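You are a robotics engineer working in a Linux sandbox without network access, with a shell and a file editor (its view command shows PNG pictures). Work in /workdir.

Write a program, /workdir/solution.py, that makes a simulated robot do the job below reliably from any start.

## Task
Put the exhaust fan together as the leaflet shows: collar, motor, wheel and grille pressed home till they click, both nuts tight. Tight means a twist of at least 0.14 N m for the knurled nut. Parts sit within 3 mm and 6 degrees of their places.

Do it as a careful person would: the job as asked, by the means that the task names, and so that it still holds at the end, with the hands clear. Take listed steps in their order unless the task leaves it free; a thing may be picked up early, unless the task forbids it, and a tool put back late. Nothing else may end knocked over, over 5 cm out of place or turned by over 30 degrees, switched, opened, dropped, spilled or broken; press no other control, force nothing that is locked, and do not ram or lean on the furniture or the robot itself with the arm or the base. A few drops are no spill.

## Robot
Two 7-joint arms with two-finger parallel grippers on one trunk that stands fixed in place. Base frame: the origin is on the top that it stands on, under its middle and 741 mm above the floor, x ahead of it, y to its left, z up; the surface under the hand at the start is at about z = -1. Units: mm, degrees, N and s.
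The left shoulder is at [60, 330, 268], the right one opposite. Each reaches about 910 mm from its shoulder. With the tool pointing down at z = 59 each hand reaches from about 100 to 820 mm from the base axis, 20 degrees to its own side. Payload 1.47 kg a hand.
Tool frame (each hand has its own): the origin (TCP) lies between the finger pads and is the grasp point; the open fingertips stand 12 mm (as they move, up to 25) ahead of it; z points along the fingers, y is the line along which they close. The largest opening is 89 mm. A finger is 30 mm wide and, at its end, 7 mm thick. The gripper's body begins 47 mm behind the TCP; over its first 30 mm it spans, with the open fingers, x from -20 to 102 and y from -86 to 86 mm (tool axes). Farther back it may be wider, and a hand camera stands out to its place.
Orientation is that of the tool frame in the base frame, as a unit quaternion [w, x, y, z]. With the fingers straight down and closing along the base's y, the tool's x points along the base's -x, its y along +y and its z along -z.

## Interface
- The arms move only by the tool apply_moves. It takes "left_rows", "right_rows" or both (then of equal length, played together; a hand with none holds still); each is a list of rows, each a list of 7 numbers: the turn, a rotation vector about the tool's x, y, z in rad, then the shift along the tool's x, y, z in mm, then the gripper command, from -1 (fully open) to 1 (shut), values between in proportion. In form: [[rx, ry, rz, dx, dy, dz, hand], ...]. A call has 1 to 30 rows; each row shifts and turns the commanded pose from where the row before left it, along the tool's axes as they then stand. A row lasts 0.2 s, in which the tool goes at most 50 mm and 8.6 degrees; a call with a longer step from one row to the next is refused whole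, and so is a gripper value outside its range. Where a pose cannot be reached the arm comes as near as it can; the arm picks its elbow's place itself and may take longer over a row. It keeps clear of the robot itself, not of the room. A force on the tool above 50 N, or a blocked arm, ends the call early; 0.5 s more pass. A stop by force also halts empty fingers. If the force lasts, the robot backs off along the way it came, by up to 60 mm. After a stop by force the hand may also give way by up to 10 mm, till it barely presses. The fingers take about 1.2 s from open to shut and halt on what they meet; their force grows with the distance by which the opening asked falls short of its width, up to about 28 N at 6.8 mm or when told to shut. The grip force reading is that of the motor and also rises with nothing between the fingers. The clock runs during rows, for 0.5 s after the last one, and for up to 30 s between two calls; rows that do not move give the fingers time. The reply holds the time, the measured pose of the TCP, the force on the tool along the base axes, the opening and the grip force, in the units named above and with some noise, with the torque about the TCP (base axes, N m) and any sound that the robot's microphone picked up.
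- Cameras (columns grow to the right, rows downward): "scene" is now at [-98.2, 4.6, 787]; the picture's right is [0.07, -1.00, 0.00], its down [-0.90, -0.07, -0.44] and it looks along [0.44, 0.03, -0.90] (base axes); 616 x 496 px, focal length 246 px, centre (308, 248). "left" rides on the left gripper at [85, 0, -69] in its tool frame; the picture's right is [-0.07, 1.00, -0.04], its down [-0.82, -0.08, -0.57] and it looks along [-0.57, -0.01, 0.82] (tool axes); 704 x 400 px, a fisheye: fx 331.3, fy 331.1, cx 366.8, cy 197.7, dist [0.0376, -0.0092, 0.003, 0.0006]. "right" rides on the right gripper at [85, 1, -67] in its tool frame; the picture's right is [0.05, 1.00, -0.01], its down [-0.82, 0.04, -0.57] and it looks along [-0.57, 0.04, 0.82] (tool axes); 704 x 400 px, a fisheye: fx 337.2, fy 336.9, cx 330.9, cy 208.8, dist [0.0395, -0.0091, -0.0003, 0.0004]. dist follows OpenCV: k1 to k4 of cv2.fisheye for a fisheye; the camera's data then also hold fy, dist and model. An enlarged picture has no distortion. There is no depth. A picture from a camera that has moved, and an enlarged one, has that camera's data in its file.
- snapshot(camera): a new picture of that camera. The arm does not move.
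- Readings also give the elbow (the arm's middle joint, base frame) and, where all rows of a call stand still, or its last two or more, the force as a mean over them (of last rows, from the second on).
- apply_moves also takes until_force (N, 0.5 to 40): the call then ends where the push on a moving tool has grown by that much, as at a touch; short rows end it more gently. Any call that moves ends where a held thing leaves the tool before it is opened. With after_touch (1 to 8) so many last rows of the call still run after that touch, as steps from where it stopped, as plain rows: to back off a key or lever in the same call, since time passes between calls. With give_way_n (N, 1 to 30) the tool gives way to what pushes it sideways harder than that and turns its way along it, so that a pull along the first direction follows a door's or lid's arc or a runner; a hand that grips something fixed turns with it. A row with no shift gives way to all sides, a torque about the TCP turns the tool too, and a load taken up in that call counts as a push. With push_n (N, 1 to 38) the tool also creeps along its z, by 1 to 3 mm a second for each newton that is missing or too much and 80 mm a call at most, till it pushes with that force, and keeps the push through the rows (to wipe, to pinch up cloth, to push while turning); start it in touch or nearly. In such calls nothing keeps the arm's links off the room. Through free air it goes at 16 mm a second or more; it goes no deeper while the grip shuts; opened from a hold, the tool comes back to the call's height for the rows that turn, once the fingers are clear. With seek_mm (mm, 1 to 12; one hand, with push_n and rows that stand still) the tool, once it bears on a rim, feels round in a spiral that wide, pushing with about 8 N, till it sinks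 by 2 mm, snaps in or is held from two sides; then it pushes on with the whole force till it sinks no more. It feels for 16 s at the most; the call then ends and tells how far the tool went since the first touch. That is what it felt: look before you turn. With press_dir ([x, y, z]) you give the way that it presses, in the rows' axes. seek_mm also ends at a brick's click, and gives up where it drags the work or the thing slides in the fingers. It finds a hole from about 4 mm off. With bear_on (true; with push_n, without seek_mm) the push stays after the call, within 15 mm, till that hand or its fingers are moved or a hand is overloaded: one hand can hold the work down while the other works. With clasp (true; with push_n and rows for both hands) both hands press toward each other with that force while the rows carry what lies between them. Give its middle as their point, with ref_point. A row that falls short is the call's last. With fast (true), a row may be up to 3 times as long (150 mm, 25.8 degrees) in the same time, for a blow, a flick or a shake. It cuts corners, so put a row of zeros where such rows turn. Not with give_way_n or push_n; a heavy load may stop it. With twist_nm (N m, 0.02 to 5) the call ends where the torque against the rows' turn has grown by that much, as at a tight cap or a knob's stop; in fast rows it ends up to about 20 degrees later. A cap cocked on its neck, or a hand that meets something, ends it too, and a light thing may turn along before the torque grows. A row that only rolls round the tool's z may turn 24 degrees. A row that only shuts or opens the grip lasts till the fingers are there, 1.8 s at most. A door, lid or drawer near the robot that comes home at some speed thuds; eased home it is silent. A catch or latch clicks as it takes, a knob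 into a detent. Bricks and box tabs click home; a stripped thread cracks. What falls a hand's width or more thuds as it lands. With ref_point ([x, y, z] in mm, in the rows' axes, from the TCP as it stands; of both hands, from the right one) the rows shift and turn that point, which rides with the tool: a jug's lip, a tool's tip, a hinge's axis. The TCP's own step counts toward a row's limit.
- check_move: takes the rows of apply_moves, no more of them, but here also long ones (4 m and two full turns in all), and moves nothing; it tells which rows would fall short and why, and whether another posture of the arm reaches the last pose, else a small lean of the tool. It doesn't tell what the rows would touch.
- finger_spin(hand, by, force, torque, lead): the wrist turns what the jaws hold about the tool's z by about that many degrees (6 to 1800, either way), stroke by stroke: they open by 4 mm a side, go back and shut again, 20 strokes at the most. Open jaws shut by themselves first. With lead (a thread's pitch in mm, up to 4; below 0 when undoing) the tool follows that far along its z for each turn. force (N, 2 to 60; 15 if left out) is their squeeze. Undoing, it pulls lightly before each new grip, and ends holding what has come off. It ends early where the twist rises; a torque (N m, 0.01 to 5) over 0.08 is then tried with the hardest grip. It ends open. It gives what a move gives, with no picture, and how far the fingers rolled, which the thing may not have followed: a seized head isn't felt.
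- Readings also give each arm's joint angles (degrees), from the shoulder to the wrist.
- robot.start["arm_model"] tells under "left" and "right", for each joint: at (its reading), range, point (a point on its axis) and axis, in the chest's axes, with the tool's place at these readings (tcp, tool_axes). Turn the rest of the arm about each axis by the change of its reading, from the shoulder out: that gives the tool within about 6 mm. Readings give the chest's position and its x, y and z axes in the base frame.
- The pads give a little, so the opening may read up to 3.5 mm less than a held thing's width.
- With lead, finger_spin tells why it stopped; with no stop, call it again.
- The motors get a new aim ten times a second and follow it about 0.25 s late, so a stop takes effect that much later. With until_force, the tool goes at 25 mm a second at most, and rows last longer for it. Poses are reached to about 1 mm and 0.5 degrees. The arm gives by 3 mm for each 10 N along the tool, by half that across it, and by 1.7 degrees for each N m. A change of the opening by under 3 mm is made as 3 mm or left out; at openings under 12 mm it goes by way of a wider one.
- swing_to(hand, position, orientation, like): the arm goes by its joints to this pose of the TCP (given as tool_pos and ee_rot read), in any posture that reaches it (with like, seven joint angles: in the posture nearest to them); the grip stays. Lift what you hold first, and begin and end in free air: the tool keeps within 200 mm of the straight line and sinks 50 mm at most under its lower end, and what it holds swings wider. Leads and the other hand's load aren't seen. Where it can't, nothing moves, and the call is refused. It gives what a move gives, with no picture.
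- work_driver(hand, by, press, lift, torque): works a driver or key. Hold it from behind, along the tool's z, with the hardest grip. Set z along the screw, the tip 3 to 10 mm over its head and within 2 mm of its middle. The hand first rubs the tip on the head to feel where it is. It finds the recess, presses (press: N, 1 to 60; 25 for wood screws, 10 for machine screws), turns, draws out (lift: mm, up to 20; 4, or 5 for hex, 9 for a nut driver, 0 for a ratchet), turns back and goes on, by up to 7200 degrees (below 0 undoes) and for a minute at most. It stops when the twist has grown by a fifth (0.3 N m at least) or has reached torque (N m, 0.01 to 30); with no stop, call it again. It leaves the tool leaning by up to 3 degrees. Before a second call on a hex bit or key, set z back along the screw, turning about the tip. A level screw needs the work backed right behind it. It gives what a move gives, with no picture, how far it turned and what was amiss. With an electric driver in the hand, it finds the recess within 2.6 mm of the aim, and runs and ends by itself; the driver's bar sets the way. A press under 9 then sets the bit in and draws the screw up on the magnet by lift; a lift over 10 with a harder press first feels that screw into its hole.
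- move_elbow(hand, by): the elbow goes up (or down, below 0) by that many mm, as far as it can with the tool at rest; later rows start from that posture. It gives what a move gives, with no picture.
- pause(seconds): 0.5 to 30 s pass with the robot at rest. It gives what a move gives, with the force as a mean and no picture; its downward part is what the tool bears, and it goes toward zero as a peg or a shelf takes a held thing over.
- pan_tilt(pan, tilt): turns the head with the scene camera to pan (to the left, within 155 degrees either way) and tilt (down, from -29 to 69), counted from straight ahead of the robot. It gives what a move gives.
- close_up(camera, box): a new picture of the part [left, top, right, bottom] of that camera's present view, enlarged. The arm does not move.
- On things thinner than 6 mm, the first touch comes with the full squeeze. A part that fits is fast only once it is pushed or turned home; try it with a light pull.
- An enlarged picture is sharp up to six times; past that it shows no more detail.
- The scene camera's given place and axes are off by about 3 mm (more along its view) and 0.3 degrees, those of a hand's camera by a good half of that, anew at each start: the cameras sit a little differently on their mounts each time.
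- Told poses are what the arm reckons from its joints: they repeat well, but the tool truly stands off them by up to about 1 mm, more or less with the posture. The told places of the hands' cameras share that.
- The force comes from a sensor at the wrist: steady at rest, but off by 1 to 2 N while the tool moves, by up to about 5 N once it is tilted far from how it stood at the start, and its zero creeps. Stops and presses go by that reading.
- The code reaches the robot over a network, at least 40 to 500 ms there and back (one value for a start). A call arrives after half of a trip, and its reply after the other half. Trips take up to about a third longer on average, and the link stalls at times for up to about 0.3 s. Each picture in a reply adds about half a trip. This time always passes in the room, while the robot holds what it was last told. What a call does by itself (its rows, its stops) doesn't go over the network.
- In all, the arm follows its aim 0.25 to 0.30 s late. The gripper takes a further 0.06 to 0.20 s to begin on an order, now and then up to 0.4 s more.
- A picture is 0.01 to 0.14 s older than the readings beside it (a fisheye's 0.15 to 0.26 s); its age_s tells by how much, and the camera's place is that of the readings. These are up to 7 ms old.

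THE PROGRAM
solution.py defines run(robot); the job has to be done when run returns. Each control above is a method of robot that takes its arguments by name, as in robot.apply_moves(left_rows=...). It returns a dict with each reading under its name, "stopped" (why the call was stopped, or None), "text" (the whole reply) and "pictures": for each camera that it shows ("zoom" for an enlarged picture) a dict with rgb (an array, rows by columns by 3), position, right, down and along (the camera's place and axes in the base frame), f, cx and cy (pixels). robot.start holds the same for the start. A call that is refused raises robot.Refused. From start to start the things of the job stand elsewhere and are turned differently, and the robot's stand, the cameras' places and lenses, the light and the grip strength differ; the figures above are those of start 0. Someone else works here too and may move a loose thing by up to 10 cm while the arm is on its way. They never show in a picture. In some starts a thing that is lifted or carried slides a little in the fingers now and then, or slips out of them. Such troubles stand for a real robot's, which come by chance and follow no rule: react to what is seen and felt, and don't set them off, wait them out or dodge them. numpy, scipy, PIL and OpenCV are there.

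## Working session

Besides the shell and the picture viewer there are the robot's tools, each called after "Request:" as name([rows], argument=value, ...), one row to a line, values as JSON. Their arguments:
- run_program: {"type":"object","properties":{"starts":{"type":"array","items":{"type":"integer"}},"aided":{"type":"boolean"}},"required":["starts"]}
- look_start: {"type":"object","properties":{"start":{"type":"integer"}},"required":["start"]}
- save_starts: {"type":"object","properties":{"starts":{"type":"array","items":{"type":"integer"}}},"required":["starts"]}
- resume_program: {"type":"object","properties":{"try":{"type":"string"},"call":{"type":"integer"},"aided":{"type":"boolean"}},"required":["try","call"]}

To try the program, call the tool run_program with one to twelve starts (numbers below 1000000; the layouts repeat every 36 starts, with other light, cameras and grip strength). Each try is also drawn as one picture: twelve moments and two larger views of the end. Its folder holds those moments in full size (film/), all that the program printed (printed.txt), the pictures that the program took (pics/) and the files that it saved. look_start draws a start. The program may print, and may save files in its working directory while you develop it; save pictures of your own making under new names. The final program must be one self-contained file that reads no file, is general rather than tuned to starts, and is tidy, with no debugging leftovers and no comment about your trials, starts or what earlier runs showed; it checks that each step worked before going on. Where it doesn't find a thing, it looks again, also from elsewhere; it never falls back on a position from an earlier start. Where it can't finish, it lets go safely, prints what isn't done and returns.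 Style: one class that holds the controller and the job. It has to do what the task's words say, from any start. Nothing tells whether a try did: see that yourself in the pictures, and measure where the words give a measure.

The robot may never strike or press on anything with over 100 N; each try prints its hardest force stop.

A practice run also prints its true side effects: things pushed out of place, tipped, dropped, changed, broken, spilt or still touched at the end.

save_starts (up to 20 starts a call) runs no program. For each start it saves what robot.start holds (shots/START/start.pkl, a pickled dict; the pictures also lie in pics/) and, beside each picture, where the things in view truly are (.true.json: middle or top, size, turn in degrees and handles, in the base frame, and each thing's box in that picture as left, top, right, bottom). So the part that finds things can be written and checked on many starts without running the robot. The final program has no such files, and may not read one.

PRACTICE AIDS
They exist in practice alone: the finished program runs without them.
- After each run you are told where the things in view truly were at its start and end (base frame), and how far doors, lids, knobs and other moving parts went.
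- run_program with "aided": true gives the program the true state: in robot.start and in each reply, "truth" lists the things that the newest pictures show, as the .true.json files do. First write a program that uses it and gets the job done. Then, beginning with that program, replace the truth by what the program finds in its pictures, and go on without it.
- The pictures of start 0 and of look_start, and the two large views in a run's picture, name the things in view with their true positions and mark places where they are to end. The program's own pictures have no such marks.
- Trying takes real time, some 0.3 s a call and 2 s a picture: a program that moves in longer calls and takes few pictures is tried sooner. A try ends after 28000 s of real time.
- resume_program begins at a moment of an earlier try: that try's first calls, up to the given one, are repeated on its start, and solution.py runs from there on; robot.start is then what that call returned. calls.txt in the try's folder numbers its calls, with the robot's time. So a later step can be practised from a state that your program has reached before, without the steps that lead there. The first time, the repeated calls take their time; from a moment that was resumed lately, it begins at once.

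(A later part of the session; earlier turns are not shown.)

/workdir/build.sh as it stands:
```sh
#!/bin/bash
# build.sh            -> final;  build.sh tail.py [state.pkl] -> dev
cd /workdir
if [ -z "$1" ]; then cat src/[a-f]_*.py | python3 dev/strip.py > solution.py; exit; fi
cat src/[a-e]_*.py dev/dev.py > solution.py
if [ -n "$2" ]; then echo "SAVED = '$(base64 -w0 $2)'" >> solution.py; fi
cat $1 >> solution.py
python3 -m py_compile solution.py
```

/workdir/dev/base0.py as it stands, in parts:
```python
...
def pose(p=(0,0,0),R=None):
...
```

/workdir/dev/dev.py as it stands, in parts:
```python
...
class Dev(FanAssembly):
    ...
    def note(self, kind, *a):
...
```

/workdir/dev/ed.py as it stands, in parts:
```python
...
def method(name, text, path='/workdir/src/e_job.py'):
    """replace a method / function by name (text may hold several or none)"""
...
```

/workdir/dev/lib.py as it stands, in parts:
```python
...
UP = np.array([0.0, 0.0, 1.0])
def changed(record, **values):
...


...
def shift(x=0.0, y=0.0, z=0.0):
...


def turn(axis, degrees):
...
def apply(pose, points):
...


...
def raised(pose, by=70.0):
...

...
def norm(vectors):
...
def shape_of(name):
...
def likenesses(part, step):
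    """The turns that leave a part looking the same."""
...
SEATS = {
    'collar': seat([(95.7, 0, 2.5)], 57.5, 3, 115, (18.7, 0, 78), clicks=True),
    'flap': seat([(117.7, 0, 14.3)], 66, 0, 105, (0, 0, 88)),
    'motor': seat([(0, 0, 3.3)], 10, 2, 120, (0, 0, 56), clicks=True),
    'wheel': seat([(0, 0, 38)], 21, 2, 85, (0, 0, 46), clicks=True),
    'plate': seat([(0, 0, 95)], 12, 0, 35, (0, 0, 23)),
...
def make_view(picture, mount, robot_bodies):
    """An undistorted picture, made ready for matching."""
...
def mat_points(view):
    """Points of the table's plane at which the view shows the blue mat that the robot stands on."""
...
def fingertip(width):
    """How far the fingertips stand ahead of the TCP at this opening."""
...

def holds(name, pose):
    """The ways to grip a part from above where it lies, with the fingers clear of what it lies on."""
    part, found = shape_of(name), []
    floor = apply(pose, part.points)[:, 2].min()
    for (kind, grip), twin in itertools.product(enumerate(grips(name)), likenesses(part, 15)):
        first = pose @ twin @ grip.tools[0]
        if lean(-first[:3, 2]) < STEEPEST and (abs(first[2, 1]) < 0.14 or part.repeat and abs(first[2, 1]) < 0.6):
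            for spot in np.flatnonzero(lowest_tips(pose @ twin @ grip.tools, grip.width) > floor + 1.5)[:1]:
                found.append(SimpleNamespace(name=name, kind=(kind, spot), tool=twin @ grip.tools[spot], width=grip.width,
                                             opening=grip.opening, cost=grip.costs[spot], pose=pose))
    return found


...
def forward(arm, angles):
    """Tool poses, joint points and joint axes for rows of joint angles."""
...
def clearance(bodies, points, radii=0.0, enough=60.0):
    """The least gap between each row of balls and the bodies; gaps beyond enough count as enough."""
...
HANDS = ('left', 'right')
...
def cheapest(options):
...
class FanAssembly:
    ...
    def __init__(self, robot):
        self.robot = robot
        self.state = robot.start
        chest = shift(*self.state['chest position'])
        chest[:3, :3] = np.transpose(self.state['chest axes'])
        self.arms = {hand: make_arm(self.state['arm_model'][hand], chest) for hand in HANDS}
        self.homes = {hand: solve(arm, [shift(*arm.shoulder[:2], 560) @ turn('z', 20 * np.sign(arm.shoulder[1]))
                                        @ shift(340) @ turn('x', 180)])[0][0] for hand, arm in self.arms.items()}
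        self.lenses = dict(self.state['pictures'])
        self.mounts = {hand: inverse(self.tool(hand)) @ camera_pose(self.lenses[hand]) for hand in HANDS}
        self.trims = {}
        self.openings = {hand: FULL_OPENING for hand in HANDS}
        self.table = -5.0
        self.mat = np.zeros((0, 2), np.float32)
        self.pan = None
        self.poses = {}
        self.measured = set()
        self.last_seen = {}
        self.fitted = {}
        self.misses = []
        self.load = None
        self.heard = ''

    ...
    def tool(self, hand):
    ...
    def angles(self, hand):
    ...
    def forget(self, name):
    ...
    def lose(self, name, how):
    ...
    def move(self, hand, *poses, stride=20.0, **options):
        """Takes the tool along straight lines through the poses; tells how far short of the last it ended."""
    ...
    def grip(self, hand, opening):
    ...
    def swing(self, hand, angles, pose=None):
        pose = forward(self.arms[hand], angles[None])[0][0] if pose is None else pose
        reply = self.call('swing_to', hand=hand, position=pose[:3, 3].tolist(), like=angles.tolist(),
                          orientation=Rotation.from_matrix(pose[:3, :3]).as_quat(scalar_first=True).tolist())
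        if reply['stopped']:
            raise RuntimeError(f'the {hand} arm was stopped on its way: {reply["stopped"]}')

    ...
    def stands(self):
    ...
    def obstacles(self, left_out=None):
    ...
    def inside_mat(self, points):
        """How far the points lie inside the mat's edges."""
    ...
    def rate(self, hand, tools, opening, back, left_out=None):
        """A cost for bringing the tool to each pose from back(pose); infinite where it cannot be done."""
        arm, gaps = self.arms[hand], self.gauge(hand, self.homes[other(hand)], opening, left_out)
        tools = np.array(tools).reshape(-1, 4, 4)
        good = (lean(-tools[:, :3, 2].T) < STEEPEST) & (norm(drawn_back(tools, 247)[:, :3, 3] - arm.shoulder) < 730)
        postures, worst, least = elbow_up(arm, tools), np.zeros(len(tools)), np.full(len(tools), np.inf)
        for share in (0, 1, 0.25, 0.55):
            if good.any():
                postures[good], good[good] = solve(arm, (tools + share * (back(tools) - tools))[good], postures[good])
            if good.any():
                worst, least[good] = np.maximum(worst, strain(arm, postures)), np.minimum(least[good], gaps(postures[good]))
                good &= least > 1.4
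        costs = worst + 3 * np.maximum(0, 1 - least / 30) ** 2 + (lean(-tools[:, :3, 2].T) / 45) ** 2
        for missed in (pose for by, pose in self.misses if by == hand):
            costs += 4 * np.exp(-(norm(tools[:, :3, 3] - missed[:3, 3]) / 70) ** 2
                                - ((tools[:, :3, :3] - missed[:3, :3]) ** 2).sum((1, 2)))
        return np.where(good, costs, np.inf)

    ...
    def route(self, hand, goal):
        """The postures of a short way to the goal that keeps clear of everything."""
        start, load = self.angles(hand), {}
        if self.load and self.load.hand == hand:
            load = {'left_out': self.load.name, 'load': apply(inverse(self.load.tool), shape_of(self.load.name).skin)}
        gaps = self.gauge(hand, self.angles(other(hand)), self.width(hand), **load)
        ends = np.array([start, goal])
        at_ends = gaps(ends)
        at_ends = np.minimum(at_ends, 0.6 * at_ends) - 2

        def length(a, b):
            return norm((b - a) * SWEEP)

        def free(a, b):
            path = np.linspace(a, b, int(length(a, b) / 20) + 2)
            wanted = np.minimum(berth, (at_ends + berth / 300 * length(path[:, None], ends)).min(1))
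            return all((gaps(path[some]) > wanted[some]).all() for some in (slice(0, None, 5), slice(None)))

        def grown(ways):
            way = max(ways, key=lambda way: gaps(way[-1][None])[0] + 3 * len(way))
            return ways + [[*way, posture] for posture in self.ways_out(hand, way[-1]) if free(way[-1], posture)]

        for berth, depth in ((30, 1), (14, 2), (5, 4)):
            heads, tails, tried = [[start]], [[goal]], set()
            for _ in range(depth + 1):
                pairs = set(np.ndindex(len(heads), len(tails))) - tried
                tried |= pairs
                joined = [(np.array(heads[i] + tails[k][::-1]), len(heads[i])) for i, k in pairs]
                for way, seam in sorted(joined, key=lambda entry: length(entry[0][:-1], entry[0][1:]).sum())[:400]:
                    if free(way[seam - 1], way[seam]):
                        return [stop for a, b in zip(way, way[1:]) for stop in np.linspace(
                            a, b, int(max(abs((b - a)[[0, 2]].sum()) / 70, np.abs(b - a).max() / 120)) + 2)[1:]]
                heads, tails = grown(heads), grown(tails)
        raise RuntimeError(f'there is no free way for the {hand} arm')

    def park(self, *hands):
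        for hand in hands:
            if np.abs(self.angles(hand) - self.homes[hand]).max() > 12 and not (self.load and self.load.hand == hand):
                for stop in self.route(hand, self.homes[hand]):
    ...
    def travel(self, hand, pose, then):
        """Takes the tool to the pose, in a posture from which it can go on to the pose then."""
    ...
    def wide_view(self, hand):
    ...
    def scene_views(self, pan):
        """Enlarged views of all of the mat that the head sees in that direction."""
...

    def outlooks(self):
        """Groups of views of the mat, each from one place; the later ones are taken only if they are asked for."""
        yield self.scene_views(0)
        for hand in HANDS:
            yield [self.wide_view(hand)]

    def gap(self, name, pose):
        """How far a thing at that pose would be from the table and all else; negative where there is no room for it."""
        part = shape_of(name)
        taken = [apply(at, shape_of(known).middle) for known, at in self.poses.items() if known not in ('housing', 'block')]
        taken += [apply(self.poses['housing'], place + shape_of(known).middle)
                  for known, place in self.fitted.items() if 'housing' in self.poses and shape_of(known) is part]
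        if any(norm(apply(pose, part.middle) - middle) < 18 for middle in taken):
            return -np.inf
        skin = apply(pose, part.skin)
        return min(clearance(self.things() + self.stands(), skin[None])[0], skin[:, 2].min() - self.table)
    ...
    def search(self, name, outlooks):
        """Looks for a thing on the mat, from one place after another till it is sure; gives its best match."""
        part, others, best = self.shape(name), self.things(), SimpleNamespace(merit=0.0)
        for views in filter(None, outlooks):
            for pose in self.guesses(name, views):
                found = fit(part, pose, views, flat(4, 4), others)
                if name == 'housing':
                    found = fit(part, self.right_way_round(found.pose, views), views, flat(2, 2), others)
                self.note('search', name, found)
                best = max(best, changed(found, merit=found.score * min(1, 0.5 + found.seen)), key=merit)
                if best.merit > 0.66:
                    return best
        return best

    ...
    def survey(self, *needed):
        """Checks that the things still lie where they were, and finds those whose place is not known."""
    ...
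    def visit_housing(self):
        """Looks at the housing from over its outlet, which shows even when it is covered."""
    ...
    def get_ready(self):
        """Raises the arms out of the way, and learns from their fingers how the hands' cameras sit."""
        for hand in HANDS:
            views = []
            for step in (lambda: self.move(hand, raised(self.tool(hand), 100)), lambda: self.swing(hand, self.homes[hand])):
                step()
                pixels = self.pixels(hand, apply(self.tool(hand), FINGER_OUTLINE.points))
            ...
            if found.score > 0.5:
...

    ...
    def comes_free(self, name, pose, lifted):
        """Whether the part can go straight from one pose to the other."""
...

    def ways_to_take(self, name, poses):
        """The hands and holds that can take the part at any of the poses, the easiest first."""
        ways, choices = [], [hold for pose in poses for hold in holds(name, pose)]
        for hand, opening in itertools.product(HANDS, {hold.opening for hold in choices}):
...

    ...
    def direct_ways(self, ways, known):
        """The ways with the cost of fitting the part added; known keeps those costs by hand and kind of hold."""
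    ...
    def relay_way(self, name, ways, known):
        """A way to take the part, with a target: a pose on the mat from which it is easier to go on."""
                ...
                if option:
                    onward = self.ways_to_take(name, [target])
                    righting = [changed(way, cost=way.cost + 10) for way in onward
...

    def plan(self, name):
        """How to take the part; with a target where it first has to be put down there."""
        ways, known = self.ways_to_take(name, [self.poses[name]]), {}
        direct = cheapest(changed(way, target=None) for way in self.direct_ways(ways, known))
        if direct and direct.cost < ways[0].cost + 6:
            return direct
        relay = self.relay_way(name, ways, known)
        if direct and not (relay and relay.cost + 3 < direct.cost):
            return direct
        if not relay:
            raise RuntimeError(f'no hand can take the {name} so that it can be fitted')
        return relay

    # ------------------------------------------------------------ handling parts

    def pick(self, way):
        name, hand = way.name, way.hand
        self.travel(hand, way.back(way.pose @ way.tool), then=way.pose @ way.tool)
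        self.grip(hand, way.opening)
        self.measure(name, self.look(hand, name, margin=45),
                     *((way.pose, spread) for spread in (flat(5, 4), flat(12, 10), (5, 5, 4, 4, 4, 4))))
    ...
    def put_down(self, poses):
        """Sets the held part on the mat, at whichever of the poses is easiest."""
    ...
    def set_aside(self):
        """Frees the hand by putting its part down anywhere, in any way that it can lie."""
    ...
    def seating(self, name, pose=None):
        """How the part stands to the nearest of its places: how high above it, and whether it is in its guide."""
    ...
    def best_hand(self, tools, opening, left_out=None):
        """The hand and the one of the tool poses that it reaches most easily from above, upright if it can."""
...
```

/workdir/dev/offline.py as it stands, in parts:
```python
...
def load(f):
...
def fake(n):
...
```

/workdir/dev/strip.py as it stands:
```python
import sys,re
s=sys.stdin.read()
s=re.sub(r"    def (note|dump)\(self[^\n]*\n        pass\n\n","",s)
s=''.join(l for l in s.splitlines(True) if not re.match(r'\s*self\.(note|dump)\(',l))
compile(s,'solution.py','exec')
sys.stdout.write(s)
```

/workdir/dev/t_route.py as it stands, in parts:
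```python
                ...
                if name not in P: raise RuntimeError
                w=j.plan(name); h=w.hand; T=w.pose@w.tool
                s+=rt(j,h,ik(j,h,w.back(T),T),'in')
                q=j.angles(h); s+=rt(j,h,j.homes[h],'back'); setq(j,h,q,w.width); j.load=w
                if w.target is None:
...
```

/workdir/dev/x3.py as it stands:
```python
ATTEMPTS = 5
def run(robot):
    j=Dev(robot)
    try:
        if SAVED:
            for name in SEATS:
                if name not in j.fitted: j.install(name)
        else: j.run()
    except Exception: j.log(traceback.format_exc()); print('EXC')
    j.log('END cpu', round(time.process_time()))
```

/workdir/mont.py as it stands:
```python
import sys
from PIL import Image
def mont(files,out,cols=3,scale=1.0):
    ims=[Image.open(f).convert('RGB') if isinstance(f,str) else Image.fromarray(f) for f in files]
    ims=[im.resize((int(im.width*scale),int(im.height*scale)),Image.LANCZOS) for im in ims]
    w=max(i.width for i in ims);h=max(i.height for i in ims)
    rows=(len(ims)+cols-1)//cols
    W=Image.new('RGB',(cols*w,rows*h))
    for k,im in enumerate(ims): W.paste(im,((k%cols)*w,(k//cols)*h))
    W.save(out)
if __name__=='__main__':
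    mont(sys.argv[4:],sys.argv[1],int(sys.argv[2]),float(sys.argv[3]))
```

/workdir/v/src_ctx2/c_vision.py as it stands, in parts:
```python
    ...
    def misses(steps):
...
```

```bash
cd /workdir && python3 - <<'E'
from dev.ed import *
sub(J,"""            costs += 4 * np.exp(-(norm(tools[:, :3, 3] - missed[:3, 3]) / 70) ** 2
                                - ((tools[:, :3, :3] - missed[:3, :3]) ** 2).sum((1, 2)))
""","""            costs += (np.exp(-(norm(tools[:, :3, 3] - missed[:3, 3]) / 70) ** 2)
                      * (1.5 + 3 * np.exp(-((tools[:, :3, :3] - missed[:3, :3]) ** 2).sum((1, 2)))))
""")
sub(J,"""            heads, tails, tried = [[start]], [[goal]], set()
            for _ in range(depth + 1):
""","""            heads, tails, tried = [[start]], [[goal]], set()
            for level in range(depth + 1):
""")
sub(J,"""                heads, tails = grown(heads), grown(tails)
""","""                heads, tails = grown(heads), grown(tails)
                for count in range(2, len(trail) + 1) if level == 0 else ():
                    if not free(*trail[count - 2:count]):
                        break
                    heads.append(trail[:count])
""")
sub(J,"""        ends = np.array([start, goal])
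""","""        ends, trail = np.array([start, goal]), [start, *self.trails[hand][:-6:-1]]
""")
sub(J,"""        pose = forward(self.arms[hand], angles[None])[0][0] if pose is None else pose
""","""        pose = forward(self.arms[hand], angles[None])[0][0] if pose is None else pose
        self.trails[hand].append(angles)
""")
sub(J,"""        self.trims = {}
""","""        self.trims = {}
        self.trails = {hand: [] for hand in HANDS}
""")
method('plan','''
    def plan(self, name):
        """How to take the part, with a target where it first has to be put down there; None if there is no way."""
        place = apply(self.seating(name).pose, shape_of(name).points)
        around = [body for body in self.obstacles(name) + self.stands() if body[1] is not self.poses['housing']]
        if clearance(around, place[None])[0] < 5:
            return None
        ways, known = self.ways_to_take(name, self.poses[name]), {}
        direct = cheapest(changed(way, target=None) for way in self.direct_ways(ways, known))
        if direct and direct.cost < ways[0].cost + 6:
            return direct
        relay = self.relay_way(name, ways, known)
        return relay if not direct or relay and relay.cost + 3 < direct.cost else direct

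    def would_help(self, name, thing, pose):
        """Whether the part could be fitted with the other thing at that pose."""
        before, self.poses[thing] = self.poses[thing], pose
        way, self.poses[thing] = self.plan(name), before
        return way is not None
''')
sub(J,"def ways_to_take(self, name, poses):","def ways_to_take(self, name, pose):")
sub(J,"at any of the poses, the easiest first","at that pose, the easiest first")
sub(J,"[hold for pose in poses for hold in holds(name, pose)]","holds(name, pose)")
sub(J,"self.ways_to_take(name, [target])","self.ways_to_take(name, target)")
method('fetch','''
    def shove_housing(self, wall, distance):
        """Pushes the housing along the mat with the shut fingers on a wall, whose frame has x outward."""
        best = self.best_hand([wall @ shift(122, 0, 82) @ turn('y', tilt) @ turn('z', yaw) @ turn('y', 180 + pitch)
                               @ shift(z=-fingertip(0)) for tilt in (0, -15) for yaw in (90, 270) for pitch in (0, -30, 30)], 0)
        self.travel(best.hand, raised(best.tool), then=best.tool)
        self.grip(best.hand, 0)
        if self.move(best.hand, best.tool, until_force=6) > 3:
            self.misses.append((best.hand, best.tool))
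            raise RuntimeError('the fingers did not get to the housing')
        self.move(best.hand, shift(*-(distance + 16) * wall[:3, 0]) @ best.tool, until_force=20)
        self.move(best.hand, *(shift(*12 * wall[:3, 0] + up * UP) @ self.tool(best.hand) for up in (0, 80)))
        self.forget('housing')
        self.survey('housing')
        self.visit_housing()

    def make_room(self, name):
        """Moves a loose part or the housing out of the way, so that the part can be taken and fitted."""
        housing, places = self.poses['housing'], np.array([self.poses[name], self.seating(name).pose])[:, :3, 3]
        for thing in [thing for thing in SEATS if thing in self.poses and thing not in (name, 'flap')]:
            if norm(places - self.poses[thing][:3, 3]).min() < 220 and self.would_help(name, thing, shift(z=-1000)):
                for way in self.ways_to_take(thing, self.poses[thing])[:1]:
                    self.pick(way)
                    return self.set_aside()
        for distance, side in itertools.product((45, 90), range(0, 360, 90)):
            wall = housing @ turn('z', side)
            shoved = shift(*-distance * wall[:3, 0]) @ housing
            if ((side or 'collar' not in self.fitted) and self.inside_mat(shoved[:3, 3]) > 140
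                    and self.comes_free('housing', housing, shoved) and self.would_help(name, 'housing', shoved)):
                return self.shove_housing(wall, distance)
        self.lose(name, 'lies where no hand can take it')

    def fetch(self, name):
        """Gets the part into a hand that can fit it."""
        for _ in range(5):
            way = self.plan(name)
            if not way:
                self.make_room(name)
                continue
            self.note('PLAN', name, way.hand, way.width, way.kind, round(way.cost, 1), way.target is not None)
            self.pick(way)
            if way.target is None:
                return
            if not self.put_down(way.target @ likenesses(shape_of(name), 30)):
                self.set_aside()
            if name not in self.poses:
                break
        raise RuntimeError(f'the {name} is not in hand')
''')
method('outlooks','''
    def outlooks(self):
        """Groups of views of the mat, each from one place; the later ones are taken only if they are asked for."""
        behind = 'housing' in self.poses and self.poses['housing'][0, 3] < -50
        if not behind:
            yield self.scene_views(0)
        if not len(self.mat) or self.mat[:, 0].min() < -250:
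            yield self.scene_views(155)
        if behind:
            yield self.scene_views(0)
        if not len(self.mat):
            raise RuntimeError('the mat with the parts is not in sight')
        for hand in HANDS:
            yield [self.wide_view(hand)]
''')
sub('dev/t_route.py',"w=j.plan(name); h=w.hand;","w=j.plan(name)\n                if not w: raise RuntimeError\n                h=w.hand;")
E
export OMP_NUM_THREADS=1 OPENBLAS_NUM_THREADS=1; (timeout 560 python3 -m dev.t_route 14 50 86 26 27 28 29 58 > v/o1 2>&1 & timeout 560 python3 -m dev.t_route 30 31 32 33 34 35 21 > v/o2 2>&1; wait); cat v/o1 v/o2; python3 mont.py v/a.png 3 0.8 shots/22/pics/000_{scene,left,right}.png
```

```text
14 collar: carry6/16s flap: carry6/6s home5/3s wheel: homeFAIL/15s plate: carryFAIL/28s home8/13s nut 1: home5/3s nut 2: inFAIL/3s backFAIL/3s carryFAIL/4s home5/8s grille: in7/14s back8/15s homeFAIL/15s (186s)
50 collar: in6/3s back6/3s carryFAIL/16s homeFAIL/13s flap: carry6/7s home5/3s wheel: homeFAIL/17s plate: carryFAIL/33s home8/15s nut 1: home5/4s nut 2: inFAIL/3s backFAIL/3s carryFAIL/5s home5/8s grille: in7/15s back8/15s homeFAIL/16s (223s)
30 (39s)
31 (32s)
32 (32s)
33 (54s)
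34 (17s)
35 collar: NOPLAN (15s)
21 collar: NOPLAN nut 1: NOPLAN (12s)
```

View /workdir/v/a.png

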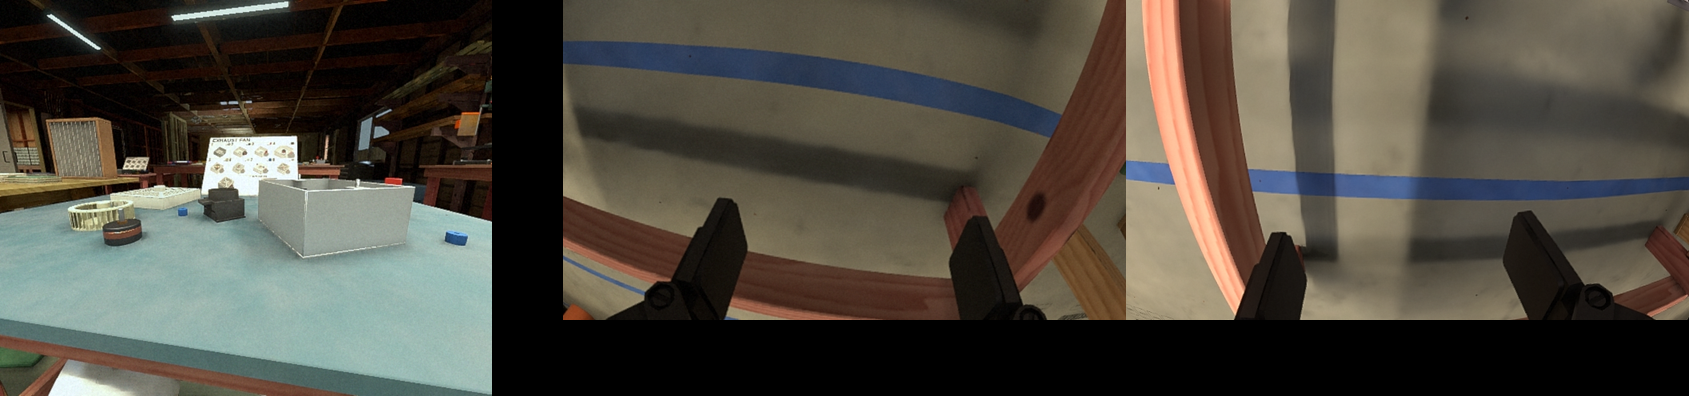

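```bash
cd /workdir && python3 - <<'E'
from dev.ed import *
sub(J,"""how the hands' cameras sit.\"\"\"
""","""how the hands' cameras sit.\"\"\"
        if not len(mat_points(make_view(self.lenses['scene'], np.eye(4), []))):
            raise RuntimeError('the robot does not stand on the mat with the parts')
""")
sub(J,"""        if not len(self.mat):
            raise RuntimeError('the mat with the parts is not in sight')
""","")
sub(J,"for views in filter(None, outlooks):","for views in filter(None, outlooks if len(self.mat) else ()):")
E
python3 - <<'E'
from dev.offline import *
import os
print({int(n):len(fake(int(n))[0].mat) if n!='22' else len(mat_points(make_view(pickle.load(open('shots/22/start.pkl','rb'))['pictures']['scene'],np.eye(4),[]))) for n in os.listdir('shots')})
j=fake(0)[0]; print(j.arms['left'].low,j.arms['left'].high,j.arms['right'].low,j.arms['right'].high)
E
./build.sh dev/x3.py
```

```text
{3: 5014, 23: 4650, 33: 4944, 8: 4763, 5: 5051, 17: 3868, 35: 1606, 26: 4708, 27: 5071, 21: 4515, 9: 4510, 2: 5068, 11: 4969, 25: 4751, 13: 3580, 6: 5148, 14: 4477, 94: 4819, 19: 5009, 130: 3789, 29: 4603, 30: 4602, 24: 5482, 36: 3017, 122: 4126, 7: 4731, 0: 4323, 31: 5115, 22: 0, 20: 5029, 10: 5000, 18: 4780, 15: 5362, 43: 4429, 32: 4533, 58: 5036, 12: 4008, 16: 4233, 86: 5278, 50: 4880, 4: 4387, 1: 4996, 28: 4811, 34: 5067}
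[-175. -116. -175.   -3. -175.  -95. -175.] [175. 118. 175. 181. 175. 178. 175.] [-175. -116. -175.   -3. -175.  -95. -175.] [175. 118. 175. 181. 175. 178. 175.]
```

Request:
run_program(starts=[37,38,57,71,42,43])

```text
start 37: the program ran to its end; ended at 1085 s after 428 calls; force stops 0; side effects: none; picture: runs/028_start37/film.png
truly, at the start (base frame, mm): fan housing middle [244.0, -39.0, 51.0], turned -122.0 degrees; damper flap middle [330.0, -383.0, 50.0], turned -68.0 degrees; inlet plate middle [484.0, -287.0, 9.0], turned -159.0 degrees; duct collar middle [289.0, -268.0, 32.0], turned 89.0 degrees; fan motor middle [478.0, 202.0, 26.0], turned 138.0 degrees; blower wheel middle [198.0, 283.0, 21.0], turned -95.0 degrees; knurled nut middle [79.0, -77.0, 6.0], turned -87.0 degrees; knurled nut middle [107.0, -228.0, 6.0], turned -110.0 degrees; fan grille middle [481.0, 425.0, 26.0], turned 81.0 degrees; slotted block middle [330.0, -384.0, 16.0], turned -68.0 degrees; leaflet middle [667.0, 47.0, 130.0], turned -81.0 degrees
truly, at the end (base frame, mm): fan housing middle [283.0, -61.0, 51.0], turned -123.0 degrees; damper flap middle [221.0, -154.0, 57.0], turned 57.0 degrees; inlet plate middle [286.0, -57.0, 104.0], turned -123.0 degrees; duct collar middle [214.0, -166.0, 51.0], turned -123.0 degrees; fan motor middle [285.0, -58.0, 30.0], turned 135.0 degrees; blower wheel middle [285.0, -58.0, 59.0], turned 172.0 degrees; knurled nut middle [328.0, 8.0, 103.0], turned -62.0 degrees; fan grille middle [285.0, -58.0, 115.0], turned 57.0 degrees
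The fan is assembled.

start 38: the program ran to its end; ended at 1050 s after 468 calls; force stops 0; side effects: none; picture: runs/028_start38/film.png
truly, at the start (base frame, mm): fan housing middle [237.0, 80.0, 51.0], turned -93.0 degrees; damper flap middle [252.0, -325.0, 49.0], turned -115.0 degrees; inlet plate middle [397.0, -397.0, 9.0], turned 167.0 degrees; duct collar middle [366.0, -149.0, 31.0], turned -97.0 degrees; fan motor middle [118.0, 237.0, 25.0], turned -177.0 degrees; blower wheel middle [208.0, 370.0, 20.0], turned 9.0 degrees; knurled nut middle [173.0, -140.0, 6.0], turned 47.0 degrees; knurled nut middle [34.0, 105.0, 6.0], turned -13.0 degrees; fan grille middle [405.0, 329.0, 25.0], turned -81.0 degrees; leaflet middle [606.0, -18.0, 130.0], turned -89.0 degrees; slotted block middle [252.0, -326.0, 15.0], turned -115.0 degrees
truly, at the end (base frame, mm): fan housing middle [280.0, 31.0, 51.0], turned -94.0 degrees; damper flap middle [271.0, -81.0, 57.0], turned 86.0 degrees; inlet plate middle [280.0, 36.0, 104.0], turned 86.0 degrees; duct collar middle [271.0, -94.0, 51.0], turned -94.0 degrees; fan motor middle [280.0, 35.0, 30.0], turned -64.0 degrees; blower wheel middle [280.0, 35.0, 59.0], turned -56.0 degrees; knurled nut middle [275.0, -44.0, 103.0], turned 157.0 degrees; fan grille middle [280.0, 35.0, 115.0], turned -94.0 degrees
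Trying again, as swing_to was refused: it found no way there; nothing moved.
Trying again, as the fingers did not get to the motor.
The fan is assembled.

start 57: the program ran to its end; ended at 813 s after 431 calls; force stops 0; side effects: none; picture: runs/028_start57/film.png
truly, at the start (base frame, mm): fan housing middle [239.0, -138.0, 53.0], turned -166.0 degrees; damper flap middle [199.0, -523.0, 52.0], turned -105.0 degrees; inlet plate middle [442.0, -395.0, 11.0], turned -83.0 degrees; duct collar middle [413.0, -103.0, 34.0], turned -147.0 degrees; fan motor middle [118.0, -25.0, 28.0], turned 25.0 degrees; blower wheel middle [114.0, 153.0, 23.0], turned 147.0 degrees; knurled nut middle [92.0, -173.0, 8.0], turned 23.0 degrees; knurled nut middle [208.0, -405.0, 8.0], turned 151.0 degrees; fan grille middle [355.0, 139.0, 28.0], turned -81.0 degrees; slotted block middle [199.0, -524.0, 18.0], turned -105.0 degrees; leaflet middle [624.0, -94.0, 132.0], turned -83.0 degrees
truly, at the end (base frame, mm): fan housing middle [255.0, -190.0, 53.0], turned -164.0 degrees; damper flap middle [147.0, -220.0, 59.0], turned 16.0 degrees; inlet plate middle [258.0, -189.0, 106.0], turned 16.0 degrees; duct collar middle [134.0, -224.0, 53.0], turned -164.0 degrees; fan motor middle [259.0, -189.0, 32.0], turned -108.0 degrees; blower wheel middle [259.0, -189.0, 61.0], turned -47.0 degrees; knurled nut middle [440.0, -140.0, 11.0], turned -60.0 degrees; knurled nut middle [208.0, -405.0, 8.0], turned 151.0 degrees; fan grille middle [355.0, 139.0, 28.0], turned -81.0 degrees
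Trying again, as the nut 1 slipped out of the fingers.
Trying again, as the nut 1 is no longer where it was.
Trying again, as the nut 1 did not go into its guide.
Trying again, as the nut 1 did not go into its guide.
Trying again, as the nut 1 did not go into its guide.
Trying again, as the nut 1 cannot be fitted as it is held.
Stopped, as the nut 1 could not be fitted. Not done: nut 1, nut 2, grille.

start 71: the program ran to its end; ended at 1385 s after 396 calls; force stops 0; side effects: none; picture: runs/028_start71/film.png
truly, at the start (base frame, mm): fan housing middle [522.0, -103.0, 49.0], turned -103.0 degrees; damper flap middle [233.0, 100.0, 47.0], turned -172.0 degrees; inlet plate middle [190.0, -175.0, 7.0], turned -1.0 degrees; duct collar middle [460.0, 199.0, 29.0], turned -35.0 degrees; fan motor middle [691.0, 1.0, 23.0], turned -52.0 degrees; blower wheel middle [813.0, 165.0, 18.0], turned -109.0 degrees; knurled nut middle [370.0, 99.0, 4.0], turned 29.0 degrees; knurled nut middle [247.0, 223.0, 4.0], turned -149.0 degrees; fan grille middle [876.0, -103.0, 23.0], turned -166.0 degrees; slotted block middle [232.0, 100.0, 13.0], turned -172.0 degrees; leaflet middle [538.0, -362.0, 128.0], turned 180.0 degrees
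truly, at the end (base frame, mm): fan housing middle [532.0, -58.0, 49.0], turned -103.0 degrees; damper flap middle [506.0, -168.0, 54.0], turned -103.0 degrees; inlet plate middle [190.0, -175.0, 7.0], turned -1.0 degrees; duct collar middle [504.0, -180.0, 48.0], turned -103.0 degrees; fan motor middle [691.0, 1.0, 23.0], turned -52.0 degrees; blower wheel middle [813.0, 165.0, 18.0], turned -109.0 degrees; knurled nut middle [370.0, 99.0, 4.0], turned 29.0 degrees; knurled nut middle [247.0, 223.0, 4.0], turned -149.0 degrees; fan grille middle [876.0, -103.0, 23.0], turned -166.0 degrees
Trying again, as the motor lies where no hand can take it.
Trying again, as the motor is no longer where it was.
Trying again, as the motor lies where no hand can take it.
Trying again, as the motor lies where no hand can take it.
Trying again, as the motor lies where no hand can take it.
Stopped, as the motor could not be fitted. Not done: motor, wheel, plate, nut 1, nut 2, grille.

start 42: the program ran to its end; ended at 370 s after 215 calls; force stops 0; side effects: none; picture: runs/028_start42/film.png
truly, at the start (base frame, mm): fan housing middle [275.0, -98.0, 46.0], turned -89.0 degrees; damper flap middle [213.0, -586.0, 45.0], turned -110.0 degrees; inlet plate middle [486.0, -493.0, 4.0], turned -109.0 degrees; duct collar middle [447.0, -190.0, 27.0], turned -11.0 degrees; fan motor middle [67.0, -117.0, 21.0], turned -40.0 degrees; blower wheel middle [-43.0, 170.0, 16.0], turned 11.0 degrees; knurled nut middle [44.0, -189.0, 1.0], turned 22.0 degrees; knurled nut middle [372.0, -333.0, 1.0], turned -177.0 degrees; fan grille middle [295.0, 183.0, 21.0], turned 92.0 degrees; leaflet middle [614.0, -133.0, 125.0], turned -81.0 degrees; slotted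 block middle [213.0, -587.0, 11.0], turned -110.0 degrees
truly, at the end (base frame, mm): fan housing middle [271.0, -101.0, 46.0], turned -91.0 degrees; damper flap middle [213.0, -586.0, 45.0], turned -110.0 degrees; inlet plate middle [486.0, -493.0, 4.0], turned -109.0 degrees; duct collar middle [268.0, -227.0, 43.0], turned -91.0 degrees; fan motor middle [67.0, -117.0, 21.0], turned -40.0 degrees; blower wheel middle [-43.0, 170.0, 16.0], turned 11.0 degrees; knurled nut middle [44.0, -189.0, 1.0], turned 22.0 degrees; knurled nut middle [372.0, -333.0, 1.0], turned -177.0 degrees; fan grille middle [295.0, 183.0, 21.0], turned 92.0 degrees
Trying again, as the collar is not down in its place.
Trying again, as the collar is not down in its place.
Trying again, as the collar is not down in its place.
Trying again, as the collar is not down in its place.
Trying again, as the collar is not down in its place.
Stopped, as the collar could not be fitted. Not done: collar, flap, motor, wheel, plate, nut 1, nut 2, grille.

start 43: the program ran to its end; ended at 1205 s after 463 calls; force stops 0; side effects: none; picture: runs/028_start43/film.png
truly, at the start (base frame, mm): fan housing middle [553.0, 114.0, 46.0], turned 0.0 degrees; damper flap middle [136.0, 215.0, 44.0], turned -152.0 degrees; inlet plate middle [234.0, -91.0, 4.0], turned 174.0 degrees; duct collar middle [289.0, 242.0, 26.0], turned 117.0 degrees; fan motor middle [656.0, -57.0, 20.0], turned 11.0 degrees; blower wheel middle [801.0, 205.0, 15.0], turned 117.0 degrees; knurled nut middle [399.0, 276.0, 1.0], turned 110.0 degrees; knurled nut middle [510.0, 246.0, 1.0], turned 52.0 degrees; fan grille middle [874.0, -10.0, 20.0], turned 84.0 degrees; leaflet middle [569.0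, -272.0, 125.0], turned -174.0 degrees; slotted block middle [135.0, 215.0, 10.0], turned -152.0 degrees
truly, at the end (base frame, mm): fan housing middle [557.0, 112.0, 46.0], turned -3.0 degrees; damper flap middle [669.0, 106.0, 51.0], turned -2.0 degrees; inlet plate middle [553.0, 112.0, 99.0], turned 177.0 degrees; duct collar middle [682.0, 106.0, 45.0], turned -3.0 degrees; fan motor middle [553.0, 112.0, 24.0], turned 68.0 degrees; blower wheel middle [553.0, 112.0, 53.0], turned 118.0 degrees; knurled nut middle [632.0, 108.0, 98.0], turned 68.0 degrees; knurled nut middle [474.0, 115.0, 98.0], turned -76.0 degrees; fan grille middle [552.0, 112.0, 109.0], turned 177.0 degrees
Trying again, as swing_to was refused: it found no way there; nothing moved.
Trying again, as swing_to was refused: it found no way there; nothing moved.
Trying again, as swing_to was refused: it found no way there; nothing moved.
Trying again, as the flap did not go into its guide.
Trying again, as the flap did not go into its guide.
The fan is assembled.
```

```bash
cd /workdir; ./lg 028_start42 150 | grep -v search | sed -n 3,48p
```

```text
== state 8 collar_0
 measure housing 0.79/0.96 [275.08 -93.73 -6.89] d [ -2.42 -2.32 -1.85 0.07 -0.02 -179.97] o001_housing.jpg
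 PLAN collar left 77.8 (39, np.int64(0)) 8.9 True
 measure collar 0.77/1.00 [ 474.58 -196. -6.88] d [ 0.01 -2.36 -4.15 0.45 -0.03 0. ] o002_collar.jpg
 load collar 0.76/1.00 [569.37 199.26 42.75] d [-0.34 -0.4 0.48 -0.08 -0.29 0.29] o003_collar.jpg
41 107.5 apply l [516.4,199.8,26.4] F[-0.4,0.5,1.0] w78.4/27.1 uf3 TOUCH
 PLAN collar right 77.8 (43, np.int64(0)) 7.2 False
 measure collar 0.69/0.94 [571.06 200.09 -6.96] d [-0.07 0.09 -1.21 0.24 0.01 -0. ] o004_collar.jpg
 load collar 0.77/0.82 [ 277.14 -193.62 110.43] d [-0.03 -0.41 -0.09 -0.02 -0.36 -0.11] o005_collar.jpg
 measure housing 0.63/0.61 [274.77 -93.9 -6.69] d [ 0.16 -0.31 0.2 0. 0.03 -0.06] o006_housing.jpg
 load collar 0.74/0.84 [ 276.5 -193.53 66.81] d [-0.29 0.3 -0.06 0.09 0.16 0.13] o007_collar.jpg
64 165.6 apply r [277.4,-222.9,72.9] F[0.4,-1.3,1.0] w78.0/27.3 uf4 TOUCH
 left [ 0.02 0.3 19.74 0.21 0.19 -0.32]
65 167.4 apply r [277.7,-223.0,72.8] F[-0.81,-0.62,7.99] w78.0/27.1 {'push_n': 10, 'give_way_n': 2}
 left [ 0.13 0.41 19.64 0.06 0.19 -0.26]
 measure housing 0.66/0.47 [275.14 -94.1 -6.62] d [ 0.21 0.37 0.07 0.01 0.05 -0.2 ] o008_housing.jpg
 measure collar 0.63/0.92 [ 276.44 -190.3 14.83] d [ 0.57 -0.67 -0.54 -0.16 -0.81 0.49] o009_collar.jpg
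 measure housing 0.81/0.58 [274.97 -94.26 -7.03] d [ 0.16 -0.17 -0.41 0.01 -0.03 0.24] o010_housing.jpg
77 185.2 apply r [277.9,-208.5,116.8] F[-0.1,0.1,0.5] w0.0/22.8 uf5 TOUCH
78 187.0 apply r [277.9,-208.5,116.7] F[-2.08,-0.47,7.74] w0.0/22.8 {'push_n': 8, 'give_way_n': 2}
79 188.8 apply r [277.8,-208.5,116.7] F[-1.97,-1.39,12.4] w0.0/21.7 {'push_n': 13, 'give_way_n': 2}
80 190.6 apply r [277.7,-208.5,116.6] F[-1.95,-1.51,17.02] w0.0/21.7 {'push_n': 18, 'give_way_n': 2}
81 192.5 apply r [277.7,-208.4,116.6] F[-2.83,-1.23,23.77] w0.0/22.4 {'push_n': 24, 'give_way_n': 2}
82 194.3 apply r [277.7,-208.5,116.5] F[-1.33,-1.35,29.17] w0.0/21.8 {'push_n': 30, 'give_way_n': 2}
83 196.1 apply r [277.7,-208.4,116.5] F[-0.86,-0.42,32.96] w0.0/21.8 {'push_n': 34, 'give_way_n': 2}
84 198.0 apply r [277.7,-208.4,116.5] F[-0.42,-1.14,37.47] w0.0/22.0 {'push_n': 38, 'give_way_n': 2}
 measure housing 0.79/0.54 [274.67 -94.09 -6.56] d [-0.18 -0.3 0.47 0.01 -0. -0.36] o011_housing.jpg
 measure collar 0.51/0.91 [ 275.86 -190.44 13.95] d [ 0.64 -0.88 -0.67 -0. -0.92 0.24] o012_collar.jpg
 REL collar 18.9 [ 0.64 -0.18 18.11 -0.02 -0.88 0.36]
 TROUBLE the collar is not down in its place
 cpu 81
== state 90 collar_1
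 measure housing 0.77/0.63 [274.58 -94.4 -7.26] d [ 0.3 -0.09 -0.7 -0.01 -0.05 -0.01] o013_housing.jpg
 measure collar 0.56/0.92 [ 276.14 -191.12 13.5 ] d [ 0.68 0.26 -0.46 0.15 -0.47 -0.37] o014_collar.jpg
 measure housing 0.81/0.58 [274.77 -94.13 -6.92] d [-0.26 0.19 0.34 0. -0. 0.03] o015_housing.jpg
108 225.5 apply r [276.4,-208.6,116.8] F[0.2,0.1,0.5] w0.0/23.0 uf5 TOUCH
109 227.3 apply r [276.6,-208.4,116.7] F[-1.45,-0.61,7.4] w0.0/22.8 {'push_n': 8, 'give_way_n': 2}
110 229.1 apply r [276.7,-208.3,116.6] F[-1.44,-1.11,12.27] w0.0/21.9 {'push_n': 13, 'give_way_n': 2}
111 230.9 apply r [276.6,-208.3,116.6] F[-1.35,-0.89,17.3] w0.0/22.1 {'push_n': 18, 'give_way_n': 2}
112 232.8 apply r [276.7,-208.3,116.6] F[-2.11,-1.18,22.99] w0.0/21.6 {'push_n': 24, 'give_way_n': 2}
113 234.6 apply r [276.7,-208.3,116.5] F[-1.62,-1.56,29.15] w0.0/22.3 {'push_n': 30, 'give_way_n': 2}
114 236.4 apply r [276.6,-208.4,116.5] F[-1.62,0.07,33.36] w0.0/22.0 {'push_n': 34, 'give_way_n': 2}
115 238.2 apply r [276.7,-208.3,116.5] F[-0.72,-1.02,37.49] w0.0/21.5 {'push_n': 38, 'give_way_n': 2}
 measure housing 0.82/0.51 [272.85 -95.86 -6.63] d [ 1.7 -1.95 0.29 0.01 0.01 -0.87] o016_housing.jpg
 measure collar 0.54/0.91 [ 272.04 -191.58 14.41] d [ 1.44 -3.93 0.51 0.07 -0.5 -0.87] o017_collar.jpg
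 REL collar 18.7 [ 0.02 -0.76 18.56 0.06 -0.51 -0.03]
```

```bash
cd /workdir && ./lg 028_start57 140 | sed -n '/state.*nut 1_0/,$p' | grep -v "search [^n]\|search nut 2\|measure housing" | head -70
```

```text
== state 260 nut 1_0
273 515.7 apply l [225.7,-84.7,105.5] F[-1.7,4.5,0.9] w0.0/19.9 uf20
 PLAN nut 1 left 23 (11, np.int64(8)) 5.0 False
 measure nut 1 0.90/1.00 [ 108.83 -106.52 0.71] d [-4.92 -1.96 -0. 0. -0. 0.02] o044_nut1.jpg
 load nut 1 0.82/0.76 [ 335.31 -165.31 137.98] d [ 0.07 0.24 0.21 0.02 0.09 -0.02] o045_nut1.jpg
 load nut 1 0.81/0.85 [ 334.55 -163.44 120.65] d [ 0.25 0.18 -0.53 0.02 0.27 -0.02] o047_nut1.jpg
306 571.0 apply l [335.5,-164.7,136.6] F[-0.6,0.9,0.7] w22.0/27.8 uf4 TOUCH
 left [-0.85 -0.06 7.85 0. 0.42 -0.19]
 measure nut 1 0.33/1.00 [ 332.28 -172.34 97.23] d [-5.85 4.85 -7.77 4.83 -2.18 0.11] o049_nut1.jpg
 TROUBLE the nut 1 is no longer where it was
 cpu 153
== state 312 nut 1_1
 search nut 1 0.16/1.00 [592.55 519.85 0.28] d
 search nut 1 0.16/1.00 [592.65 520.19 0.28] d
 search nut 1 0.35/1.00 [401.75 502.9 0.28] d
 search nut 1 0.30/1.00 [-24.67 453.75 0.28] d
 search nut 1 0.30/1.00 [-30.72 464.02 11.55] d
 search nut 1 0.21/1.00 [ 329.52 -170.03 78.75] d
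 search nut 1 0.75/1.00 [ 328.45 -202.6 108.92] d
 PLAN nut 1 right 23 (9, np.int64(11)) 10.2 False
 measure nut 1 0.98/1.00 [ 328.04 -202. 108.92] d [-0. -0.09 0.72 -0.11 0.01 0. ] o050_nut1.jpg
 load nut 1 0.91/0.99 [ 335.45 -163.9 136.88] d [-0.83 -0.14 -0.16 -0.01 2.54 -0.02] o051_nut1.jpg
 load nut 1 0.90/0.90 [ 334.34 -163.84 120.86] d [-0.07 -0.06 -0.28 0.01 0.24 -0.01] o053_nut1.jpg
353 639.3 apply r [349.6,-149.3,124.6] F[-0.1,-1.7,0.6] w22.8/28.0 uf4 TOUCH
 left [ 0.11 0.27 9.89 0. 0.29 -0.1 ]
354 641.2 apply r [350.0,-149.3,124.2] F[-0.37,-2.91,8.79] w22.8/27.6 {'push_n': 10, 'give_way_n': 2}
 left [ 0.03 0.4 9.72 -0.54 -0.31 -0.07]
355 658.1 apply r [346.5,-149.5,124.5] F[0.84,-1.73,7.66] w22.8/28.1 {'push_n': 8, 'seek_mm': 3} the right tool went since the first touch: 
 left [ 2.46 -2.09 9.89 0.01 -0. -0.72]
 TROUBLE the nut 1 did not go into its guide
 cpu 173
== state 356 nut 1_2
 load nut 1 0.91/0.89 [ 335.33 -164.36 136.34] d [-0.64 -0.15 0. 0.02 0.18 -0.02] o054_nut1.jpg
 load nut 1 0.92/0.87 [ 336.04 -164.64 121.14] d [-1.36 -0.11 -0.4 0.02 0.33 -0.02] o056_nut1.jpg
371 674.3 apply r [353.8,-169.1,124.6] F[0.6,-0.7,1.1] w22.8/27.6 uf4 TOUCH
 left [ 0.17 0.19 9.34 0.27 -0.05 -0.3 ]
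372 676.2 apply r [354.0,-169.0,124.2] F[-0.62,-1.22,8.56] w22.8/28.3 {'push_n': 10, 'give_way_n': 2}
 left [ 0.11 0.17 9.05 0.52 -0.38 -0.21]
373 693.1 apply r [353.9,-172.4,124.4] F[1.16,-0.78,8.01] w22.8/27.8 {'push_n': 8, 'seek_mm': 3} the right tool went since the first touch: 
 left [-0.63 3.19 9.18 0.51 -0.17 -1.08]
 TROUBLE the nut 1 did not go into its guide
 cpu 174
 load nut 1 0.92/0.88 [ 436.12 -132.99 59.97] d [ 1.48 -0.04 0.61 0.04 -0.61 -0. ] o057_nut1.jpg
380 708.6 apply r [445.6,-147.8,34.0] F[1.0,-0.1,-0.1] w22.8/27.8 uf3 TOUCH
== state 382 nut 1_3
 PLAN nut 1 right 23 (10, np.int64(9)) 9.1 False
 measure nut 1 0.94/1.00 [ 437.24 -132.87 11.39] d [-0. 1.17 0.95 0.33 0. 0. ] o059_nut1.jpg
 load nut 1 0.73/0.79 [ 333.42 -165.23 136.85] d [ 0.42 -0.02 -0.22 -0.04 2.5 -0. ] o060_nut1.jpg
 load nut 1 0.69/0.92 [ 330.58 -166.13 130.9 ] d [ 3.3 -0.21 9.39 0.03 1.33 -0.03] o062_nut1.jpg
412 765.6 apply r [354.6,-159.1,126.6] F[-2.0,-1.2,2.0] w22.4/27.9 uf4 TOUCH
 left [ 1.02 -0.09 18.52 0.02 0.04 -0.26]
413 767.5 apply r [354.3,-158.9,125.9] F[-2.47,-1.99,8.4] w22.4/27.5 {'push_n': 10, 'give_way_n': 2}
 left [ 1.37 -0.34 18.06 0.04 -0.58 -0.22]
414 784.4 apply r [353.0,-161.9,124.3] F[0.17,-1.38,7.5] w22.4/28.0 {'push_n': 8, 'seek_mm': 3} the right tool went since the first touch: [
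 left [ 3.29 1.93 16.09 0.27 0.37 -0.91]
 TROUBLE the nut 1 did not go into its guide
 cpu 188
== state 415 nut 1_4
 TROUBLE the nut 1 cannot be fitted as it is held
 cpu 189
 load nut 1 0.88/0.84 [ 431.54 -124.29 64.42] d [-3.29 -0.14 -9.11 -0.02 -4.02 -0.03] o063_nut1.jpg
427 805.0 apply r [446.0,-151.0,28.7] F[0.8,-0.2,0.8] w22.4/27.9 uf3 TOUCH
END cpu 189
```

```bash
cd /workdir && ls runs/028_start57/pics | grep png | tail -42 | tr '\n' ' '; grep -n "o04[4-9]\|o05[0-9]\|o06" runs/028_start57/log.txt | grep housing | cut -c1-140; cd runs/028_start57; python3 ../../mont.py ../../v/a.png 6 0.42 o044* o047* o049* o050* o051* o053* o057* o059* o060* o062* o052* ../028_start42/o002*
```

```text
355_zoom.png 357_zoom.png 358_zoom.png 359_zoom.png 360_zoom.png 361_zoom.png 362_zoom.png 363_zoom.png 366_zoom.png 369_zoom.png 374_zoom.png 381_zoom.png 383_zoom.png 386_zoom.png 392_zoom.png 393_zoom.png 394_zoom.png 395_zoom.png 396_zoom.png 397_zoom.png 400_zoom.png 402_zoom.png 405_zoom.png 415_zoom.png 421_zoom.png 422_zoom.png 423_zoom.png 424_zoom.png 425_zoom.png 426_zoom.png 429_zoom.png 435_zoom.png 443_zoom.png 445_zoom.png 448_zoom.png 454_zoom.png 455_zoom.png 456_zoom.png 457_zoom.png 458_zoom.png 459_zoom.png 464_zoom.png 271:   measure housing 0.68/0.51 [ 259.27 -187.88    0.22] d [ 0.3  -0.47 -0.5  -0.05 -0.01  0.13] o046_housing.jpg
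280:   measure housing 0.72/0.55 [ 259.01 -187.63    0.28] d [ 0.17 -0.31  0.05 -0.03 -0.   -0.03] o048_housing.jpg
306:   measure housing 0.73/0.84 [ 258.47 -188.01   -0.18] d [ 0.63  0.2  -0.46  0.02 -0.12 -0.17] o052_housing.jpg
321:   measure housing 0.72/0.94 [ 258.82 -187.23    0.12] d [-0.56 -0.64  0.3  -0.02  0.1   0.09] o055_housing.jpg
344:   measure housing 0.66/0.91 [ 258.01 -188.27    0.35] d [ 5.56  0.94  0.23  0.04  0.08 -0.16] o058_housing.jpg
357:   measure housing 0.82/0.67 [ 258.17 -187.8     0.11] d [-0.29 -0.4  -0.24 -0.01 -0.03 -0.18] o061_housing.jpg
```

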